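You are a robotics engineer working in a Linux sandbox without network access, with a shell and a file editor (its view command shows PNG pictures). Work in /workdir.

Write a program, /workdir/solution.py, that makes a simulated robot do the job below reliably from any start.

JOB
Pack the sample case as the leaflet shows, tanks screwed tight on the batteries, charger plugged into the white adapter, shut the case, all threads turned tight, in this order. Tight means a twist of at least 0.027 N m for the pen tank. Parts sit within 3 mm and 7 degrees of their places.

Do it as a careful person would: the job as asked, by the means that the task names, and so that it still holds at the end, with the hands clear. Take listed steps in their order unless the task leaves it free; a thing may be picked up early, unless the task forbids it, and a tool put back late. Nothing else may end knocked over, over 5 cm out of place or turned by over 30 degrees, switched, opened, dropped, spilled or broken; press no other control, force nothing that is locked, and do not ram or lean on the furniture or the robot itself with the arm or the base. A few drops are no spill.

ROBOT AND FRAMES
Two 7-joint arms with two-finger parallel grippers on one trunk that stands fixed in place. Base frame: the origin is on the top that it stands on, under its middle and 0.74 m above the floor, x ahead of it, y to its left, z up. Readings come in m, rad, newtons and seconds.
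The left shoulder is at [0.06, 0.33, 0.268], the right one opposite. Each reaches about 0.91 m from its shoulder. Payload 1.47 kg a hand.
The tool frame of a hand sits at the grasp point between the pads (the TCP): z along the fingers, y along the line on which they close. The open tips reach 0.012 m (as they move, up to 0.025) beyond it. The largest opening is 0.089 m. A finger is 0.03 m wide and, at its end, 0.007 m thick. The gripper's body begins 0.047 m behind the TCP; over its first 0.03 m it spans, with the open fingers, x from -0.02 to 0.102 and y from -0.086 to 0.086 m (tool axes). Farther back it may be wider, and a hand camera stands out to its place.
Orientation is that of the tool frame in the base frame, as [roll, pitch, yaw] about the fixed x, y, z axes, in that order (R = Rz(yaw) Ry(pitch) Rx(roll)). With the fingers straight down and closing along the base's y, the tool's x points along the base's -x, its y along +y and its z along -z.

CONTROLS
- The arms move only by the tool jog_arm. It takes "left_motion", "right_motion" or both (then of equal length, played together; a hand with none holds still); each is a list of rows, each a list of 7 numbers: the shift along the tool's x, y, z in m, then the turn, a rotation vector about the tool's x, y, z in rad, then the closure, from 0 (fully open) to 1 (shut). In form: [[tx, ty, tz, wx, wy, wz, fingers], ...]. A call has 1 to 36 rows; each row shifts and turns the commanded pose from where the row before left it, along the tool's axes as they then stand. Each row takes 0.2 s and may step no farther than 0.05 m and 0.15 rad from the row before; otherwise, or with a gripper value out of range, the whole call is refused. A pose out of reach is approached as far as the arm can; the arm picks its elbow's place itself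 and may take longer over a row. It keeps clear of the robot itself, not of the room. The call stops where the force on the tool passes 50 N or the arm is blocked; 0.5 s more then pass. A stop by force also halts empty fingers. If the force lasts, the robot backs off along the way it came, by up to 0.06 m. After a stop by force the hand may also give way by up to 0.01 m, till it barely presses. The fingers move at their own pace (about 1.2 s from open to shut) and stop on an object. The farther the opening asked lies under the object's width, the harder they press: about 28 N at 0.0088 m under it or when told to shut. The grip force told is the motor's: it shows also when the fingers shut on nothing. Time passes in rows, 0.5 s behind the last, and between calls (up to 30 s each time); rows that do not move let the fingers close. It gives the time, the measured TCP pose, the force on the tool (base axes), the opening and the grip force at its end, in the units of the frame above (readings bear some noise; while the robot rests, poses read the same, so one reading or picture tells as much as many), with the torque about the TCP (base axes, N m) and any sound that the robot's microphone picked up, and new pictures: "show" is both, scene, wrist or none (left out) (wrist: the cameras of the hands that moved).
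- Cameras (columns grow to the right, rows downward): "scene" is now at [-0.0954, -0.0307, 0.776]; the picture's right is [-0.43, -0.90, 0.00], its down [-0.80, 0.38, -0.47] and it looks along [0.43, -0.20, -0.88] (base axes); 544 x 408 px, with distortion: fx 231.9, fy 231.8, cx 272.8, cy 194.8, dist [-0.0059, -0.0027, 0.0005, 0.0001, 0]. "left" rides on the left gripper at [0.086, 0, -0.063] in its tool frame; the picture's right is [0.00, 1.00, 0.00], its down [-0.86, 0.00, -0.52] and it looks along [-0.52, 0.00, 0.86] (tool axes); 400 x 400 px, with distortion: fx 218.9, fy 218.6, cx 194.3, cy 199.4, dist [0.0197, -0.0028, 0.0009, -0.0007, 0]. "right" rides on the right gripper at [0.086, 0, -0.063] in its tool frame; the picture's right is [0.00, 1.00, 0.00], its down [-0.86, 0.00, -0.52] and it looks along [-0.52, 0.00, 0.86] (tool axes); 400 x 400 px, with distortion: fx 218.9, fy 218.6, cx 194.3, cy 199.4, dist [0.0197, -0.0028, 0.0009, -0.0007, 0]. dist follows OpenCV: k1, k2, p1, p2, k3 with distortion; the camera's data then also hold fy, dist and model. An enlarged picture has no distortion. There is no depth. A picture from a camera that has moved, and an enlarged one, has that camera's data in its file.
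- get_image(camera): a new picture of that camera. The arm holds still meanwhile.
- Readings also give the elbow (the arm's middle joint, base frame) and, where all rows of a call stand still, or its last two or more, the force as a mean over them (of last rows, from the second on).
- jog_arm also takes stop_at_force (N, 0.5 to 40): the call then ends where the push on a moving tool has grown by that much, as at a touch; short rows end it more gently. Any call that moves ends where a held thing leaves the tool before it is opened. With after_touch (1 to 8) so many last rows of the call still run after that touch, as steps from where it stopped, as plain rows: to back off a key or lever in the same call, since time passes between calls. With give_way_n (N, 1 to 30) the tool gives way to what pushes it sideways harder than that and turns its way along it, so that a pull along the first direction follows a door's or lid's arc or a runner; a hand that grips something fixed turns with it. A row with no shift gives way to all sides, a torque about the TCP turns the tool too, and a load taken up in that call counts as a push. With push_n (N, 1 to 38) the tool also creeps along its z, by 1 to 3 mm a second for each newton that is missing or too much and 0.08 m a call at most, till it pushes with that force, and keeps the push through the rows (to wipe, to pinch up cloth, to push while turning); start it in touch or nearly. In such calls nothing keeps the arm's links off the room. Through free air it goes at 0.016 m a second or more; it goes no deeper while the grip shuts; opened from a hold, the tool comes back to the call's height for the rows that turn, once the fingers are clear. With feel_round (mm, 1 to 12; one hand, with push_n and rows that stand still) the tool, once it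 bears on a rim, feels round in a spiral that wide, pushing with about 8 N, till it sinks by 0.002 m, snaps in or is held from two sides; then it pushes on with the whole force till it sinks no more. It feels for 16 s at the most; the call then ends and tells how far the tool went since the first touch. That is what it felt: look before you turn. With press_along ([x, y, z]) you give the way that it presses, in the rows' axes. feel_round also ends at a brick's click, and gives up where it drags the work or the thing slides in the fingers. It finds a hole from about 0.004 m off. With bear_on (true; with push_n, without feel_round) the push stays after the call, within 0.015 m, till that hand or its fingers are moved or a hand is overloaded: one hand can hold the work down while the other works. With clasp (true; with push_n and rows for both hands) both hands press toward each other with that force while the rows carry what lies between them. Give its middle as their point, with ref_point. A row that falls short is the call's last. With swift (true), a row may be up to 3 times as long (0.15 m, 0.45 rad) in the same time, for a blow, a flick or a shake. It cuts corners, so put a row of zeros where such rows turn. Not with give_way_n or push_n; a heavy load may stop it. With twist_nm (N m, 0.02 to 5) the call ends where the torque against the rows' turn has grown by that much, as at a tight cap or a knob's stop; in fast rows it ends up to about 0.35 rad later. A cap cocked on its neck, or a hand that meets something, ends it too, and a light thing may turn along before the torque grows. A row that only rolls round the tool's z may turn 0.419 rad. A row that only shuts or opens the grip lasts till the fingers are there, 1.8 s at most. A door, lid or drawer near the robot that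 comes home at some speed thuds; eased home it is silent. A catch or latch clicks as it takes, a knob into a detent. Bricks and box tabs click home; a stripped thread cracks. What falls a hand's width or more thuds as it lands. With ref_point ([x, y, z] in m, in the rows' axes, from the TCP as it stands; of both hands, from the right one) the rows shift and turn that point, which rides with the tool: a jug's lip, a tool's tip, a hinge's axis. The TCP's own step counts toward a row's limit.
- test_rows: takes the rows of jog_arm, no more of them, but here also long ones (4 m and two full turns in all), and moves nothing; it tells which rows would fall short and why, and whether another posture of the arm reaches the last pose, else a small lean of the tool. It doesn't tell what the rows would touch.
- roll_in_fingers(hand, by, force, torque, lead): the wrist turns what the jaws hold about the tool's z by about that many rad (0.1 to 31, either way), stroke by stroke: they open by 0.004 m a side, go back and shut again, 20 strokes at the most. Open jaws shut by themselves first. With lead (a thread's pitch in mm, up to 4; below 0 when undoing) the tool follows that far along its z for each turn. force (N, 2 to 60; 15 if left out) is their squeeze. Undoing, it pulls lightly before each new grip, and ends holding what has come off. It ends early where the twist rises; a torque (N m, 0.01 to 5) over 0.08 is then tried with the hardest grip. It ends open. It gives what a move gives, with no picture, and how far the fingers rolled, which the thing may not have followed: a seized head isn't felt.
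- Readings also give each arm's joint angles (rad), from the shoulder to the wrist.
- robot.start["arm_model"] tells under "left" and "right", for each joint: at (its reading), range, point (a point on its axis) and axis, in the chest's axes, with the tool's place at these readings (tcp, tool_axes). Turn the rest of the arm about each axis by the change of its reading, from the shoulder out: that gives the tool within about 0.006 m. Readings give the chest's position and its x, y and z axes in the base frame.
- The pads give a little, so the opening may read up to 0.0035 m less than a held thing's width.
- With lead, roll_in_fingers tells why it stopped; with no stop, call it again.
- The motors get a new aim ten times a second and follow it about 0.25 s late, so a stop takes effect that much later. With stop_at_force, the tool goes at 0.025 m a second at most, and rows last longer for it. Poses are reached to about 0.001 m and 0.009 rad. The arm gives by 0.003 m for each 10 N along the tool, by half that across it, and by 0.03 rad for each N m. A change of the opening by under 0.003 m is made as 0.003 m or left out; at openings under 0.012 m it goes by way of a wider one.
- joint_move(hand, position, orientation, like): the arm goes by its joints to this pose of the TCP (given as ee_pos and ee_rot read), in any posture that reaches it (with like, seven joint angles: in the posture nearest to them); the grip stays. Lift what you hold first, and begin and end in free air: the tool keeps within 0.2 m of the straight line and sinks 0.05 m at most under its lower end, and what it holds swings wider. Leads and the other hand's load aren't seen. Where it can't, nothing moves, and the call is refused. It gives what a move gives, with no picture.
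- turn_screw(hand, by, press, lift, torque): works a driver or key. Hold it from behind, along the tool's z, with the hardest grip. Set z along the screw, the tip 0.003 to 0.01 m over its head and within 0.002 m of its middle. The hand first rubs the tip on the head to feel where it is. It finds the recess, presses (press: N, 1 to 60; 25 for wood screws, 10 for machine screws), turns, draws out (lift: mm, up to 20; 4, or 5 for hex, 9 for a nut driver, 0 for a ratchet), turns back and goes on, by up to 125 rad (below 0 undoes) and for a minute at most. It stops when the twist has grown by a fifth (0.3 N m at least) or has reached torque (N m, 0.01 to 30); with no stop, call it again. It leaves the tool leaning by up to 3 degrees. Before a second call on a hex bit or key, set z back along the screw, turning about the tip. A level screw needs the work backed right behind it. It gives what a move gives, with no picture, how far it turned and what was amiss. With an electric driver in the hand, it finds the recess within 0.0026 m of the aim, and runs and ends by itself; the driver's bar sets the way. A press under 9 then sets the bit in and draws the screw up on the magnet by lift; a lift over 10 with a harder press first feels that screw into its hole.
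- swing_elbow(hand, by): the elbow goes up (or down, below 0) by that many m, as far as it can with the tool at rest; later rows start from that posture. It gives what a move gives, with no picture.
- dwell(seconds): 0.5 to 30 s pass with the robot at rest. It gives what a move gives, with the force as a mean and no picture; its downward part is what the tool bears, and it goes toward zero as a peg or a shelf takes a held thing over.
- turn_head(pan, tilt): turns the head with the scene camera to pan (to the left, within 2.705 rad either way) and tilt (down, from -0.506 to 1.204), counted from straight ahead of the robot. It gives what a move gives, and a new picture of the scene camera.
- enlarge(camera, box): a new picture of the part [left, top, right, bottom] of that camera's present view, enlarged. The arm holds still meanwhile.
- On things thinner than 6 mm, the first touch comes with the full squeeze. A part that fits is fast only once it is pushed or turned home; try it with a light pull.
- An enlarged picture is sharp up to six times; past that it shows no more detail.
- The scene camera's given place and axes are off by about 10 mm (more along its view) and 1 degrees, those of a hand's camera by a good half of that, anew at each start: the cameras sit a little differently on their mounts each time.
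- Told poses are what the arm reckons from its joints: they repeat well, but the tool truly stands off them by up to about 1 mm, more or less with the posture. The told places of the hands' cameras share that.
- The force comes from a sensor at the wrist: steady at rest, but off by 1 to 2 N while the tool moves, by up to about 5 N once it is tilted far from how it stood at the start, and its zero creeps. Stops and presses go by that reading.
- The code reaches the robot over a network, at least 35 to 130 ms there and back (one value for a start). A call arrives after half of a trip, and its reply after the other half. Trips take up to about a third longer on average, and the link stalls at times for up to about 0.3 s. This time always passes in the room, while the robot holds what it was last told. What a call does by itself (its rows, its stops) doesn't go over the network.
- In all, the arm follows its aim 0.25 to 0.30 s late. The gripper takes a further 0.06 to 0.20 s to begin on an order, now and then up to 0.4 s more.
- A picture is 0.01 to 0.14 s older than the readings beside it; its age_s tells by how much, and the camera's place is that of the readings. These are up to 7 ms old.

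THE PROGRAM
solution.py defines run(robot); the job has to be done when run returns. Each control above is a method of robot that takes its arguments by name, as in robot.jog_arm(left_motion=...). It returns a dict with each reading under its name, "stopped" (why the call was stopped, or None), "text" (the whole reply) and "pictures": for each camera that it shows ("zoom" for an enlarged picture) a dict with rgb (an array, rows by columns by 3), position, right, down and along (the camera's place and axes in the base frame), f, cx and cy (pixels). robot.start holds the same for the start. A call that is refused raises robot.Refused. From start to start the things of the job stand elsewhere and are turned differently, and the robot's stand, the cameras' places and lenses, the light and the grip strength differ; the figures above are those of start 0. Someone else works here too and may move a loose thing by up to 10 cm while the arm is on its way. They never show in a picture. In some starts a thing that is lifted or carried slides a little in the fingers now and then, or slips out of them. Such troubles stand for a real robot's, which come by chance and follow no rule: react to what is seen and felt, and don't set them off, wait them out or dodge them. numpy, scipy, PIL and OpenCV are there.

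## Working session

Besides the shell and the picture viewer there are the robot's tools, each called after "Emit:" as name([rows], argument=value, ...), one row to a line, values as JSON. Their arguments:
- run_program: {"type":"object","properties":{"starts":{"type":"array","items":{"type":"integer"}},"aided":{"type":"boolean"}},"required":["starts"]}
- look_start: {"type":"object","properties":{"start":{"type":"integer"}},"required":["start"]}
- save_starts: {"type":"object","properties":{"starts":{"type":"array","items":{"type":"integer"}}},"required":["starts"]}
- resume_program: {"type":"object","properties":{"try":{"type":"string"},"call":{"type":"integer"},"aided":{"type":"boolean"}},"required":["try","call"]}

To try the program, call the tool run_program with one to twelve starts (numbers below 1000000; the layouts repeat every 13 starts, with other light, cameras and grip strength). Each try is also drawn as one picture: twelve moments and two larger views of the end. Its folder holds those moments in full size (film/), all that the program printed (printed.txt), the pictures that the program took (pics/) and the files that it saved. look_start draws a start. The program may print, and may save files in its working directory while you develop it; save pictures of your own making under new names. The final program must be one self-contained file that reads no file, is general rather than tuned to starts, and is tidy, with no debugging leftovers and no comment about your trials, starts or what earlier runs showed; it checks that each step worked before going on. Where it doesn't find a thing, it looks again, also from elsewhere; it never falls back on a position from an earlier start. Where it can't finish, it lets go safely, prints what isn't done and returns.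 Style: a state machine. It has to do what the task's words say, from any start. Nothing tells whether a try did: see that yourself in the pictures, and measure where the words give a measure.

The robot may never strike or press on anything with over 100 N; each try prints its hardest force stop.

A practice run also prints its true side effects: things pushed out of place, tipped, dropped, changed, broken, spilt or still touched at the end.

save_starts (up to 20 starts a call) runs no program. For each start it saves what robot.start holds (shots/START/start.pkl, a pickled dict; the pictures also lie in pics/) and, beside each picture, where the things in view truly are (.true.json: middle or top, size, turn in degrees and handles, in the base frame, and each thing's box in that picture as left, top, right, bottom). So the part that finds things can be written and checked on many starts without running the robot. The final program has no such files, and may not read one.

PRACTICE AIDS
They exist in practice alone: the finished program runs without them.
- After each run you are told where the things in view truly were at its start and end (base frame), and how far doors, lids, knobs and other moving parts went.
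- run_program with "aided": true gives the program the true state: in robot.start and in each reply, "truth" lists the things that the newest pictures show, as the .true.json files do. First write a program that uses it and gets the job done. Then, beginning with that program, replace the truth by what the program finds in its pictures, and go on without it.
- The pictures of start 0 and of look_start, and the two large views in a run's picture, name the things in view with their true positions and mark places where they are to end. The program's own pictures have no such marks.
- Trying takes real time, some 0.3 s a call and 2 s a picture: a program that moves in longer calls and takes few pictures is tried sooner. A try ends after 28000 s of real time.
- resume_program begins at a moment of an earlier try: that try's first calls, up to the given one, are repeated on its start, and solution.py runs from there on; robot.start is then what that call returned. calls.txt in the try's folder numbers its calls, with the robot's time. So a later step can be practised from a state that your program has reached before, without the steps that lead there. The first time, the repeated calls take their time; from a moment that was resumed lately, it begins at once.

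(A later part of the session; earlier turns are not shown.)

View /workdir/runs/011_start3/film.png

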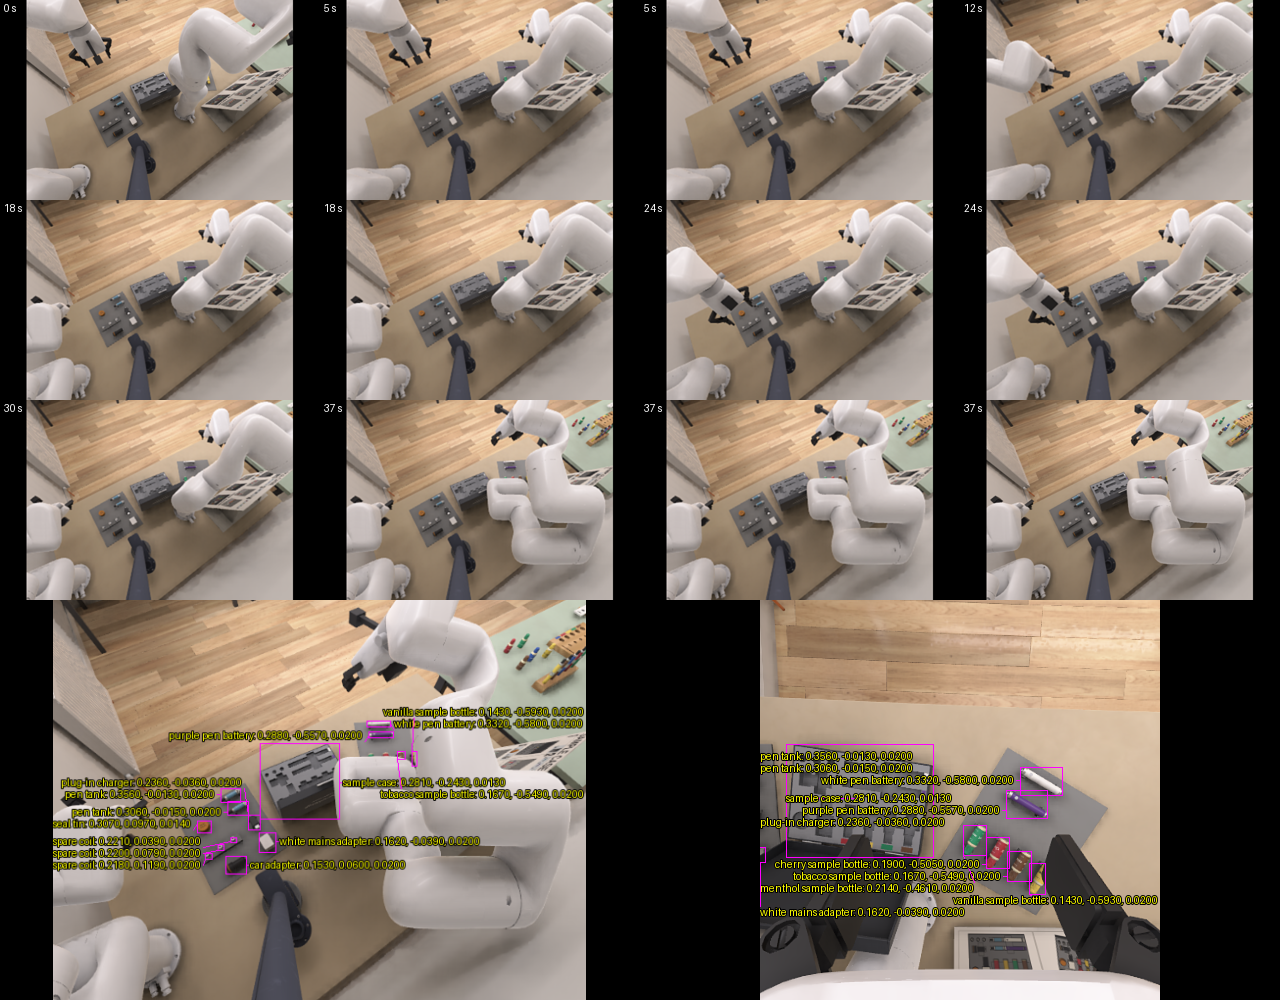

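```bash
cd /workdir && wc -l src/*.py dev/*.py && cat dev/mk.sh
```

```text
  101 src/a_geom.py
  199 src/b_arm.py
  135 src/c_shapes.py
  139 src/d_vision.py
   69 src/e_models.py
   69 src/f_parts.py
  162 src/g_hand.py
  132 src/h_cell.py
   90 dev/ba.py
   46 dev/base.py
   19 dev/dv.py
   22 dev/e1.py
   27 dev/e2.py
   32 dev/kin.py
   19 dev/lay.py
   17 dev/mont.py
   16 dev/off.py
   39 dev/probe.py
   11 dev/t1.py
   14 dev/t2.py
   42 dev/t3.py
   28 dev/t4.py
   12 dev/t5.py
   23 dev/t6.py
   17 dev/t7.py
   34 dev/util.py
   24 dev/vis0.py
 1538 total
#!/bin/sh
cd /workdir; cat src/*.py "$@" > solution.py; python3 -m py_compile solution.py
```

```bash
cd /workdir && cat src/a_geom.py src/b_arm.py
```

```text
"""Pack the sample case as its leaflet shows and shut it.

The hand cameras are calibrated on their own fingers, every part is found by its colours and measured by
fitting its outline, and the arms move on routes that are checked against the lid, the room and each other.
Poses are 4 x 4 matrices in the base frame; lengths are in metres unless a table says millimetres.
"""
import itertools
from dataclasses import dataclass, field

import cv2
import numpy as np
from scipy.sparse.csgraph import dijkstra
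from scipy.spatial.transform import Rotation

MM = 0.001
DEG = np.pi / 180
UP = np.array([0.0, 0.0, 1.0])


class Trouble(Exception):
    """A step did not work; the state machine takes stock and tries it again."""


# ---------------------------------------------------------------- geometry

def shift(x=0.0, y=0.0, z=0.0):
    pose = np.eye(4)
    pose[:3, 3] = x, y, z
    return pose


def turn(x=0.0, y=0.0, z=0.0):
    pose = np.eye(4)
    pose[:3, :3] = cv2.Rodrigues(np.array([x, y, z], float))[0]
    return pose


def inv(pose):
    return np.linalg.inv(pose)


def apply(pose, points):
    """Points (..., n, 3) carried by a pose or by a stack of poses."""
    points = np.asarray(points, float)
    if points.ndim == 1:
        return pose[..., :3, :3] @ points + pose[..., :3, 3]
    return points @ np.swapaxes(pose[..., :3, :3], -1, -2) + pose[..., None, :3, 3]


def unit(vectors):
    return vectors / np.maximum(np.linalg.norm(vectors, axis=-1, keepdims=True), 1e-12)


def rotvec(pose):
    return Rotation.from_matrix(pose[..., :3, :3]).as_rotvec()


def nudge(pose, change):
    """The pose shifted by change[:3] and turned about its origin by change[3:], both in the outer frame."""
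    moved = turn(*change[3:]) @ pose
    moved[:3, 3] = pose[:3, 3] + change[:3]
    return moved


def offset(start, end):
    """The change that nudges start onto end."""
    return np.r_[end[:3, 3] - start[:3, 3], rotvec(end @ inv(start))]


def raised(pose, height):
    return shift(z=height) @ pose


def heading(vector):
    return np.arctan2(vector[1], vector[0])


def angle_between(a, b):
    return np.arccos(np.clip(unit(a) @ unit(b), -1, 1))


def frame(origin, x_axis, z_hint):
    """The pose with this origin and x axis whose z axis lies nearest to z_hint."""
    x_axis = unit(np.asarray(x_axis, float))
    y_axis = unit(np.cross(z_hint, x_axis))
    pose = shift(*origin)
    pose[:3, :3] = np.c_[x_axis, y_axis, np.cross(x_axis, y_axis)]
    return pose


def pointing_down(yaw, lean=0.0):
    """Fingers down with the camera's side at this heading; the hand's top leans toward that side."""
    return turn(z=yaw) @ turn(x=np.pi) @ turn(y=-lean)


def box_distance(pose, half, points):
    """Signed distance of points from a box."""
    beyond = np.abs((points - pose[:3, 3]) @ pose[:3, :3]) - half
    return np.linalg.norm(np.maximum(beyond, 0), axis=-1) + np.minimum(beyond.max(-1), 0)


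# ---------------------------------------------------------------- arms and routes

FULL_OPENING = 0.0887
# Balls round the right arm's links with all joints at zero, from its base: link, x, y, z, radius (mm).
LINK_BALLS = np.array([
    (0, 0, 0, 30, 64), (0, 0, 0, 90, 50), (0, 0, 0, 140, 50), (1, 0, 0, 200, 50), (1, 0, -10, 268, 56),
    (1, 0, 40, 268, 54), (2, 0, 90, 268, 50), (2, 0, 95, 320, 48), (2, 0, 85, 370, 50), (2, 0, 40, 390, 55),
    (2, 0, 0, 400, 55), (3, 0, 0, 470, 48), (3, 30, 0, 530, 50), (3, 52, 0, 561, 50), (3, 52, -40, 561, 50),
    (3, 40, 0, 590, 45), (4, 52, -85, 561, 48), (4, 30, -85, 620, 40), (4, -10, -50, 680, 50),
    (4, -25, 0, 710, 48), (5, -25, 0, 770, 45), (5, -25, 20, 830, 40), (5, -25, 50, 903, 45),
    (6, -25, -20, 903, 45), (6, -65, -10, 900, 45), (6, -101, 0, 890, 42), (6, -101, 0, 940, 42),
    (7, -101, 0, 990, 40), (7, -101, 0, 1035, 43)])
# Balls round the gripper's body, the box on its back and its camera, in the tool frame: x, y, z, radius (mm).
BODY_BALLS = np.array([
    (0, 28, -70, 28), (0, -28, -70, 28), (0, 0, -70, 28), (0, 18, -100, 36), (0, -18, -100, 36),
    (-38, 0, -92, 22), (-38, 0, -110, 22), (93, 0, -75, 21), (65, 0, -97, 15)])
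# Boxes round the head's foot and stalk, the leaflet's stand and the two walls: pose and half sizes.
ROOM = [(shift(0.015, 0, 0.05), (0.075, 0.05, 0.05)), (shift(-0.04, -0.01, 0.4), (0.08, 0.045, 0.4)),
        (shift(-0.05, -0.64, 0.107) @ turn(y=-28 * DEG), (0.06, 0.24, 0.15)),
        (shift(0, 0.97, 0.5), (2, 0.5, 1)), (shift(-0.77, 0, 0.5), (0.5, 2, 1))]
WORK_AREA = np.array([(0.08, -0.82), (0.42, 0.30)])
ROUTE_FLOOR = 0.044
ROUTE_MARGIN = 0.012
WORK_MARGIN = 0.008


def finger_tip(opening):
    """How far the finger tips reach beyond the TCP at this opening."""
    return np.sqrt(0.055 ** 2 - (0.035465 - (FULL_OPENING - opening) / 2) ** 2) - 0.030039


def finger_balls(opening):
    """Balls round the knuckles (first four) and the fingers, in the tool frame."""
    half, tip = opening / 2, finger_tip(opening)
    side = [(0, 0.033 + 0.7 * half, -0.042, 0.021), (0, 0.016 + half, -0.02, 0.017)]
    side += [(x, half + 0.005, tip - z, 0.0105) for x in (-0.008, 0.008) for z in (0.009, 0.026)]
    return np.array([(x, sign * y, z, r) for x, y, z, r in side for sign in (1, -1)])


class Arm:
    """Kinematics of one arm, for stacks of postures."""

    def __init__(self, start, side):
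        model, chest = start["arm_model"][side], np.array(start["chest position"])
        self.mirror = 1 if side == "right" else -1
        self.reading, self.limits = np.array(model["at"]), np.array(model["range"])
        self.axes, self.points = unit(np.array(model["axis"], float)), np.array(model["point"]) + chest
        self.twists = np.zeros((7, 4, 4))
        for twist, axis, point in zip(self.twists, self.axes, self.points):
            twist[:3, :3] = np.cross(np.eye(3), axis)
            twist[:3, 3] = np.cross(point, axis)
        self.tool_at_reading = frame(np.array(model["tcp"]) + chest, model["tool_axes"][0], model["tool_axes"][2])
        self.base = self.points[0] * (1, 1, 0)
        self.link_of = LINK_BALLS[:, 0]
        upright = LINK_BALLS[:, 1:4] * (MM, self.mirror * MM, MM) + self.base
        self.centres = apply(inv(self.links(np.zeros(7)))[self.link_of], upright[:, None])

    def links(self, joints):
        change = (joints - self.reading)[..., None, None]
        steps = np.eye(4) + np.sin(change) * self.twists + (1 - np.cos(change)) * (self.twists @ self.twists)
        poses = [np.broadcast_to(np.eye(4), steps.shape[:-3] + (4, 4))]
        for joint in range(7):
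            poses.append(poses[-1] @ steps[..., joint, :, :])
        return np.stack(poses, -3)

    def tool(self, joints):
        return self.links(joints)[..., 7, :, :] @ self.tool_at_reading

    def balls(self, joints, tool_balls):
        """Centres and radii of the balls of the links, followed by those that ride with the tool."""
        links = self.links(joints)
        on_links = apply(links[..., self.link_of, :, :], self.centres)[..., 0, :]
        on_tool = apply(links[..., 7, :, :] @ self.tool_at_reading, tool_balls[:, :3])
        return np.concatenate([on_links, on_tool], -2), np.r_[LINK_BALLS[:, 4] * MM, tool_balls[:, 3]]

    def solve(self, goal, joints, rounds):
        """The postures nearest to the given ones that put the tool at the goal, and which of them get there."""
        for _ in range(rounds):
            links = self.links(joints)
            tool = links[:, 7] @ self.tool_at_reading
            axes = (links[:, :7, :3, :3] @ self.axes[:, :, None])[..., 0]
            levers = tool[:, None, :3, 3] - apply(links[:, :7], self.points[:, None])[:, :, 0]
            error = np.c_[goal[..., :3, 3] - tool[:, :3, 3],
                          0.3 * rotvec(goal[..., :3, :3] @ np.swapaxes(tool[:, :3, :3], 1, 2))]
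            effect = np.concatenate([np.cross(axes, levers), 0.3 * axes], 2)
            step = (effect @ np.linalg.solve(np.swapaxes(effect, 1, 2) @ effect + 1e-4 * np.eye(6),
                                             error[..., None]))[..., 0]
            step /= np.maximum(1, np.abs(step).max(1, keepdims=True) / 0.5)
            joints = np.clip(joints + step, self.limits[:, 0] + 0.08, self.limits[:, 1] - 0.08)
        return joints, np.linalg.norm(error, axis=1) < 1.5 * MM

    def seeds(self, goal):
        """Rough postures with the elbow up, from which to solve for a goal."""
        bearing = self.mirror * heading(apply(goal, (0, 0, -0.2)) - self.base)
        return np.array([(bearing - elbow, -0.3, elbow, 2.3, wrist, 1.2, roll) for elbow in (-1.2, -0.6, 0, 0.6, 1.2)
                         for wrist in (-1.2, 0, 1.2) for roll in (-2.0, 0, 2.0)])


class Planner:
    """Clearance, postures and routes of one arm among boxes and the balls of the other arm."""

    def __init__(self, arm, joints, opening, load, boxes, others):
        self.arm, self.joints, self.boxes, self.others = arm, joints, boxes, others
        self.loaded = len(load) > 0
        self.tool_balls = np.vstack([BODY_BALLS * MM, finger_balls(opening), load])
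        link_of = np.r_[arm.link_of, np.full(len(self.tool_balls), 8)]
        self.tips = np.arange(len(link_of)) >= len(LINK_BALLS) + len(BODY_BALLS) + 4
        self.moving = link_of >= 2
        near, far = link_of[:, None], link_of[None]
        self.pairs = np.nonzero((near <= 2) & (far >= 5) | (near <= 4) & (far >= 7) | (near == 5) & (far == 8))

    def clearance(self, joints, working=False):
        """The least gap of each posture. At work the fingers may go down among the parts and to the other hand."""
        centres, radii = self.arm.balls(joints, self.tool_balls)
        first, second = self.pairs
        own = np.linalg.norm(centres[:, first] - centres[:, second], axis=-1) - radii[first] - radii[second]
        gaps = np.min([box_distance(pose, half, centres) for pose, half in self.boxes], 0)
        away = centres[..., 2] - (0.02 if working else ROUTE_FLOOR - ROUTE_MARGIN)
        squares = (centres ** 2).sum(-1)[..., None] - 2 * centres @ self.others[0].T + (self.others[0] ** 2).sum(-1)
        away = np.minimum(away, (np.sqrt(np.abs(squares)) - self.others[1]).min(-1))
        gaps = np.minimum(gaps, np.where(self.tips & working, np.inf, away)) - radii
        return np.minimum(gaps[:, self.moving].min(1), own.min(1))

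    def follow(self, joints, poses):
        """Where straight moves through the poses lead from each posture, and the least gap on the way."""
        least = self.clearance(joints, working=True)
        for start, end in zip(poses, poses[1:]):
            change = offset(start, end)
            count = int(max(np.linalg.norm(change[:3]) / 0.03, np.linalg.norm(change[3:]) / 0.15)) + 1
            for step in range(1, count + 1):
                joints, reached = self.arm.solve(nudge(start, change * step / count), joints, 3)
                least = np.where(reached, np.minimum(least, self.clearance(joints, working=True)), -1)
        return joints, least

    def postures(self, poses, margin=ROUTE_MARGIN):
        """(cost, posture) at the first pose, best first, from which the others are reached in straight moves."""
        joints, reached = self.arm.solve(poses[0], np.vstack([self.joints, self.arm.seeds(poses[0])]), 22)
        joints = joints[reached]
        if not len(joints):
            return []
        ends, gaps = self.follow(joints, poses)
        slack = np.minimum(np.abs(joints[..., None] - self.arm.limits), np.abs(ends[..., None] - self.arm.limits))
        costs = (60 * np.maximum(0.035 - gaps, 0) + 2 * np.maximum(0.4 - slack.min((1, 2)), 0)
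                 + 0.1 * np.abs(joints - self.joints).max(1) + 0.15 * np.abs(joints[:, 2])
                 + 0.1 * np.abs(joints[:, 4]) + np.maximum(0.3 - joints[:, 5], 0))
        return [(costs[k], joints[k]) for k in np.argsort(costs) if gaps[k] >= margin]

    def route(self, goal):
        """Postures that lead to the goal on straight lines of the joints, or None. A load stays low over the table."""
        ends = np.array([self.joints, goal])
        places = self.arm.tool(ends)[:, :3, 3]
        margin = min(ROUTE_MARGIN, self.clearance(ends).min() - 2 * MM)
        low = np.minimum(WORK_AREA[0], places[:, :2].min(0) - 0.01)
        high = np.maximum(WORK_AREA[1], places[:, :2].max(0) + 0.01)
        random = np.random.default_rng(0)
        for count, headroom in ((0, 0.04), (60, 0.04), (150, 0.08), (200, 0.25), (400, 0.35)):
            ceiling = places[:, 2].max() + (headroom if self.loaded else headroom + 0.15)

            def free(joints):
                at = self.arm.tool(joints)[:, :3, 3]
                over_table = (at[:, :2] > low).all(1) & (at[:, :2] < high).all(1)
                return (self.clearance(joints) >= margin) & (at[:, 2] < ceiling) & (over_table | (not self.loaded))

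            nodes = ends
            if count:
                share = np.clip(random.uniform(-0.2, 1.2, (count, 1)), 0, 1)
                seeds = ends[0] + share * (ends[1] - ends[0]) + random.normal(0, 0.1 + headroom, (count, 7))
                vias = self.arm.tool(seeds)
                vias[:, :2, 3] += random.normal(0, 0.06, (count, 2))
                vias[:, 2, 3] = random.uniform(places[:, 2].min(), ceiling, count)
                joints = self.arm.solve(vias, seeds, 6)[0]
                nodes = np.vstack([ends, joints[free(joints)]])
            path = self._shortest(nodes, free)
            if path:
                return path
        return None

    @staticmethod
    def _shortest(nodes, free):
        """The shortest free way from the first node to the second; edges are checked only when they are needed."""
        weights = np.linalg.norm((nodes[:, None] - nodes) * (1, 1, 0.7, 1, 0.5, 0.7, 0.4), axis=-1) ** 1.2 + 0.1
        checked = set()
        for _ in range(250):
            lengths, before = dijkstra(weights, indices=1, return_predecessors=True)
            if np.isinf(lengths[0]):
                return None
            path = [0]
            while path[-1] != 1:
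                path.append(before[path[-1]])
            for a, b in sorted(set(zip(path, path[1:])) - checked):
                if not free(np.linspace(nodes[a], nodes[b], int(np.abs(nodes[a] - nodes[b]).max() / 0.04) + 2)).all():
                    weights[a, b] = weights[b, a] = 0
                    break
                checked.add((a, b))
            else:
                return list(nodes[path[1:]])
        return None
```

```bash
cd /workdir && cat src/c_shapes.py src/d_vision.py
```

```text
# ---------------------------------------------------------------- shapes

SIDES = np.arange(24) * 2 * np.pi / 24


def ring(half_y, half_z=None, corner=None):
    """A rounded rectangle or a circle, as its reach (mm) toward each of the SIDES."""
    half_z = half_y if half_z is None else half_z
    corner = min(half_y, half_z) if corner is None else corner
    return (half_y - corner) * np.abs(np.cos(SIDES)) + (half_z - corner) * np.abs(np.sin(SIDES)) + corner


def along(corners, spacing, closed=False):
    """Evenly spaced points of a polygon, and its direction at each."""
    corners = np.vstack([corners, corners[:1]]) if closed else np.asarray(corners, float)
    legs = np.diff(corners, axis=0)
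    ends = np.cumsum(np.linalg.norm(legs, axis=1))
    count = int(ends[-1] / spacing + 0.5)
    run = (np.arange(count) + 0.5) * ends[-1] / max(count, 1)
    leg = np.searchsorted(ends, run)
    return corners[leg + 1] - unit(legs)[leg] * (ends[leg] - run)[:, None], unit(legs)[leg]


class Shape:
    """Coloured convex solids, each lofted between two sections along x: (colour, x0, section0, x1, section1) in mm."""

    def __init__(self, solids):
        self.solids = solids
        self.colours = np.array([solid[0] for solid in solids] + ["outside"])
        half = (SIDES[1] - SIDES[0]) / 2
        planes, corners = [], []
        for _, x0, section0, x1, section1 in solids:
            slope = (section1 - section0) / (x1 - x0)
            sides = np.c_[-slope, np.cos(SIDES), np.sin(SIDES), (section0 - slope * x0) * MM]
            planes.append(np.vstack([sides, (-1, 0, 0, -x0 * MM), (1, 0, 0, x1 * MM)]))
            corners.append([np.c_[np.full(len(SIDES), x),
                                  (np.roll(reach, -1) * -np.sin(SIDES) + reach * np.sin(SIDES + 2 * half)),
                                  (np.roll(reach, -1) * np.cos(SIDES) - reach * np.cos(SIDES + 2 * half))]
                            * (MM, MM / np.sin(2 * half), MM / np.sin(2 * half))
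                            for x, reach in ((x0, section0), (x1, section1))])
        self.planes, self.corners = np.array(planes), np.array(corners)
        self.low, self.high = self.corners.min((0, 1, 2)), self.corners.max((0, 1, 2))
        self.middle, self.size = (self.low + self.high) / 2, self.high - self.low

    def __add__(self, other):
        return Shape(self.solids + other.solids)

    def cast(self, eye, points):
        """Along the sight lines from the eye to the points: how far the shape is, and which solid (-1: none)."""
        room = (self.planes[..., 3] - self.planes[..., :3] @ eye).astype(np.float32)[..., None]
        rate = (self.planes[..., :3] @ unit(points - eye).T + 1e-9).astype(np.float32)
        depth = room / rate
        enter, leave = np.where(rate < 0, depth, 0).max(1), np.where(rate > 0, depth, np.inf).min(1)
        enter = np.where(enter < leave, enter, np.inf)
        return enter.min(0), np.where(np.isfinite(enter.min(0)), enter.argmin(0), -1)

    def outline(self, eye, spacing=1.2 * MM):
        """The colour borders that the eye sees: points, directions across them, and the colours on both sides."""
        lines = []
        for solid, (planes, (first, last)) in enumerate(zip(self.planes, self.corners)):
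            facing = planes[:len(SIDES), :3] @ eye > planes[:len(SIDES), 3]
            pieces = [along(first, spacing, True), along(last, spacing, True)]
            pieces += [along([first[k], last[k]], spacing) for k in np.nonzero(facing != np.roll(facing, -1))[0]]
            lines += [(points, tangents, np.full(len(points), solid)) for points, tangents in pieces]
        points, tangents, own = (np.concatenate(column) for column in zip(*lines))
        across = unit(np.cross(tangents, points - eye))
        depth, solid = (a.reshape(2, -1) for a in self.cast(eye, np.vstack([points - 0.15 * MM * across,
                                                                           points + 0.15 * MM * across])))
        open_view = (solid == own) | (depth > np.linalg.norm(points - eye, axis=1) - 0.5 * MM)
        colours = self.colours[solid]
        keep = (solid == own).any(0) & open_view.all(0) & (colours[0] != colours[1])
        return points[keep], across[keep], colours[:, keep]

    def balls(self):
        """Balls along x that enclose the shape."""
        radius = np.linalg.norm(self.corners[..., 1:], axis=-1).max()
        count = int(self.size[0] / radius) + 1
        return np.array([(x, 0, 0, radius) for x in self.low[0] + (np.arange(count) + 0.5) * self.size[0] / count])


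def turned(*stations):
    """A round shape from (x, radius, colour up to the next station) in mm."""
    return Shape([(colour, x0, ring(r0), x1, ring(r1))
                  for (x0, r0, colour), (x1, r1, _) in zip(stations, stations[1:]) if x1 > x0])


def block(colour, x0, x1, half_y, half_z, corner):
    """A box with rounded edges."""
    full, cut = ring(half_y, half_z, corner), 0.6 * corner
    end = ring(half_y - cut, half_z - cut, corner - cut)
    return Shape([(colour, x0, end, x0 + cut, full), (colour, x0 + cut, full, x1 - cut, full),
                  (colour, x1 - cut, full, x1, end)])


def battery_shape(colour):
    return turned((-82, 5.5, colour), (-80.5, 7, colour), (-80, 7, "metal"), (-77, 7, colour), (-6, 7, "metal"),
                  (0, 7, None))


def bottle_shape(colour):
    return turned((0, 8, "cream"), (1.5, 9.5, "cream"), (4, 9.5, colour), (37, 9.5, "cream"), (40, 9.5, "cream"),
                  (42.5, 7.25, colour), (59, 7.25, colour), (62, 5.5, None))


TANK = turned((-4, 2.9, "metal"), (0, 2.9, None), (0, 6, "metal"), (1, 7, "metal"), (9, 7, "blue"),
              (41.5, 7, "metal"), (46.5, 7, "metal"), (48, 5.5, None), (48, 4.5, "black"), (63, 4.5, None))
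CAR_ADAPTER = turned((0, 11, "black"), (1.5, 12.5, "black"), (5, 12.5, "orange"), (8, 12.5, "black"),
                     (20.5, 12.5, None), (20.5, 9.8, "black"), (52.5, 9.8, "black"), (56, 7, None),
                     (56, 1.25, "metal"), (58, 1.25, None))
CHARGER = (block("black", -33.5, 0, 10, 7, 2.5) + turned((-34, 4.5, "metal"), (-33, 4.5, None))
           + Shape([("white", 0, ring(6, 2.25, 0), 10, ring(6, 2.25, 0))]))
ADAPTER = block("white", 0, 40, 15, 12, 1.2)
TIN = turned((0, 15.5, "orange"), (19, 15.8, "orange"), (20, 14.8, None))
COIL = (turned((0, 6, "metal"), (16, 6, "navy"), (18, 6, "metal"), (20, 6, "metal"), (21, 5, None))
        + turned((20, 4.5, "white"), (21.05, 4.5, None)) + turned((20, 2.5, "black"), (21.1, 2.5, None)))


def finger_boxes(opening):
    """The two fingers' plates and backings in the tool frame: middle and half sizes."""
    tip = finger_tip(opening)
    return [((0, sign * (opening / 2 + y), tip - z), half) for sign in (1, -1)
            for y, z, half in ((0.0035, 0.03, (0.016, 0.0035, 0.03)), (0.012, 0.043, (0.008, 0.006, 0.035)))]


def hidden_by_fingers(tool, opening, eye, points, margin=0.8 * MM):
    """Which sight lines pass through a finger, or close by one, be it before the point or behind it."""
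    eye, points = apply(inv(tool), eye), apply(inv(tool), points)
    rate = points - eye + 1e-12
    hidden = np.zeros(len(points), bool)
    for middle, half in finger_boxes(opening):
        a, b = (np.subtract(middle, half) - margin - eye) / rate, (np.add(middle, half) + margin - eye) / rate
        hidden |= np.minimum(a, b).max(1) < np.maximum(a, b).min(1)
    return hidden


# ---------------------------------------------------------------- vision

class Picture:
    """An undistorted picture with its camera's pose (x right, y down, z along the view)."""

    def __init__(self, shot, pose):
        self.pose, self.eye = pose, pose[:3, 3]
        self.focal, self.centre = shot["f"], np.array([shot["cx"], shot["cy"]])
        self.size = np.array(shot["rgb"].shape[1::-1])
        self.tones = np.log(cv2.GaussianBlur(shot["rgb"].astype(np.float32), (0, 0), 0.8) + 12)

    def pixels(self, points):
        local = (points - self.eye) @ self.pose[:3, :3]
        return self.centre + self.focal * local[..., :2] / np.maximum(local[..., 2:], 0.01)

    def shows(self, pixels, border=2):
        return ((pixels > border) & (pixels < self.size - 1 - border)).all(-1)

    def on_level(self, pixels, height):
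        """Where the sight lines of the pixels meet a level plane."""
        rays = np.c_[(pixels - self.centre) / self.focal, np.ones(len(pixels))] @ self.pose[:3, :3].T
        return self.eye + rays * (height - self.eye[2]) / np.minimum(rays[:, 2:], -1e-3)

    def sample(self, image, pixels):
        pixels = pixels.astype(np.float32)
        return cv2.remap(image, pixels[..., 0], pixels[..., 1], cv2.INTER_LINEAR, borderMode=cv2.BORDER_REPLICATE)

    def edges(self, points, across, brighter, reach):
        """For each outline point the strongest edge near it: its pixel, its normal and a weight.

        brighter is +1 or -1 where the picture is known to get brighter or darker across the outline, else 0.
        """
        pixels = self.pixels(points)
        tangent = unit(self.pixels(points + 0.1 * MM * np.cross(unit(points - self.eye), across)) - pixels)
        normal = np.c_[tangent[:, 1], -tangent[:, 0]]
        normal *= np.sign(((self.pixels(points + 0.1 * MM * across) - pixels) * normal).sum(1, keepdims=True))
        steps = np.arange(-reach - 2, reach + 2.01, 0.5)
        lines = pixels[:, None] + steps[:, None] * normal[:, None]
        profile = np.mean([self.sample(self.tones, lines + side * tangent[:, None]) for side in (-1.5, 0, 1.5)], 0)
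        profile = np.exp(profile) / np.exp(profile.mean(1, keepdims=True))
        slope, steps = profile[:, 2:] - profile[:, :-2], steps[1:-1]
        strength = np.linalg.norm(slope, axis=2) * (slope.sum(2) * brighter[:, None] >= 0)
        before, here, after = strength[:, :-2], strength[:, 1:-1], strength[:, 2:]
        merit = np.sqrt(here) * (here >= before) * (here > after) * np.exp(-(steps[1:-1] / reach) ** 2)
        best = np.arange(len(points)), merit.argmax(1)
        a, b, c = before[best], here[best], after[best]
        found = steps[1:-1][best[1]] + 0.25 * (a - c) / np.minimum(a - 2 * b + c, -1e-9)
        weight = np.clip(b / 0.08 - 0.25, 0, 1) * (merit[best] > 0) * self.shows(pixels, 3)
        return pixels + np.clip(found, -reach - 1, reach + 1)[:, None] * normal, normal, weight


def fit(views, pose, spread, reach, axes=np.eye(3), prior=None, pivot=(0, 0, 0)):
    """Lay a model's outline on the edges of pictures; gives the pose and the share of the outline that was found.

    views holds (picture, outline) pairs, where outline(picture, pose) gives the points, their directions across
    and the brighter side in the model's frame. spread tells how far the pose may lie from the prior (three
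    shifts along the axes, three turns about the model's pivot), and reach how far off edges are sought at first.
    """
    prior = pose if prior is None else prior
    scale = np.kron(np.eye(2), axes.T) / np.array(spread)[:, None]
    stiffness, share, to_pivot = scale.T @ scale, 0.0, shift(*pivot)
    for stage, shrink in enumerate((1, 0.7, 0.45, 0.3, 0.2, 0.12)):
        if stage % 2 == 0:
            outlines = [outline(picture, pose) for picture, outline in views]
        matches = []
        for (picture, _), (points, across, brighter) in zip(views, outlines):
            if len(points) < 8:
                return prior, 0.0
            density = picture.focal / np.linalg.norm(apply(pose, points.mean(0)) - picture.eye)
            near = max(2.0, shrink * reach * density)
            found = picture.edges(apply(pose, points), across @ pose[:3, :3].T, brighter, near)
            matches.append((picture, points, *found, near, max(0.3, 0.06 * MM * density)))
        for _ in range(3):
            normal_matrix, agreeing = stiffness.copy(), []
            gradient = stiffness @ offset(prior @ to_pivot, pose @ to_pivot)
            for picture, points, pixels, normal, weight, near, noise in matches:
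                placed = apply(pose, points)
                local = (placed - picture.eye) @ picture.pose[:3, :3]
                misfit = ((picture.pixels(placed) - pixels) * normal).sum(1)
                effect = np.c_[normal, -(normal * local[:, :2]).sum(1) / local[:, 2]] @ picture.pose[:3, :3].T
                effect *= picture.focal / local[:, 2:]
                effect = np.c_[effect, np.cross(placed - apply(pose, pivot), effect)]
                trust = weight / (1 + (misfit / max(2 * noise, near / 3)) ** 2) ** 2 * 40 / len(points) / noise ** 2
                normal_matrix += effect.T @ (effect * trust[:, None])
                gradient += effect.T @ (trust * misfit)
                agreeing.append((weight > 0) & (np.abs(misfit) < 3 * noise))
            pose = nudge(pose @ to_pivot, -np.linalg.solve(normal_matrix, gradient)) @ inv(to_pivot)
            share = np.concatenate(agreeing).mean()
    return pose, share


def shape_outline(shape, hidden=None):
    """The outline function of a part; hidden(eye, points) tells which points other things hide."""
    def outline(picture, pose):
        points, across, colours = shape.outline(apply(inv(pose), picture.eye))
        shade = 1.0 * np.isin(colours, ("white", "cream")) - np.isin(colours, ("black", "navy"))
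        placed = apply(pose, points)
        keep = picture.shows(picture.pixels(placed), 3)
        if hidden:
            keep &= ~hidden(picture.eye, placed)
        return points[keep], across[keep], np.sign(shade[1] - shade[0])[keep]
    return outline


def search(score, poses, moves, keep=8):
    """The best poses by a score: the given ones are ranked, then the best are improved by ever smaller moves."""
    mixes = np.array(list(itertools.product((0, -1, 1), repeat=len(moves)))) @ np.array(moves)
    values = np.concatenate([score(poses[k:k + 4000]) for k in range(0, len(poses), 4000)])
    poses = poses[np.argsort(-values)[:keep]]
    for size in (1, 0.5, 0.5, 0.25):
        tries = np.repeat(poses[:, None], len(mixes), 1)
        tries[..., :3, :3] = Rotation.from_rotvec(size * mixes[:, 3:]).as_matrix() @ tries[..., :3, :3]
        tries[..., :3, 3] += size * mixes[:, :3]
        values = score(tries.reshape(-1, 4, 4)).reshape(len(poses), -1)
        poses, values = tries[np.arange(len(poses)), values.argmax(1)], values.max(1)
    order = np.argsort(-values)
    return poses[order], values[order]


def lattice(pose, moves, counts):
    """The pose nudged by all whole multiples of the moves, up to counts either way."""
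    mixes = np.array(list(itertools.product(*[range(-count, count + 1) for count in counts]))) @ np.array(moves)
    poses = np.tile(pose, (len(mixes), 1, 1))
    poses[:, :3, :3] = Rotation.from_rotvec(mixes[:, 3:]).as_matrix() @ pose[:3, :3]
    poses[:, :3, 3] += mixes[:, :3]
    return poses


def contrast_score(picture, points, across, brighter, width):
    """A score of poses: how far the picture gets brighter and darker across an outline as it should."""
    grey = picture.tones.mean(2)

    def score(poses):
        inner, outer = (picture.sample(grey, picture.pixels(apply(poses, points + side * width * across)))
                        for side in (-1, 1))
        return np.clip((outer - inner) * brighter, -0.3, 0.3).mean(1) / 0.3
    return score
```

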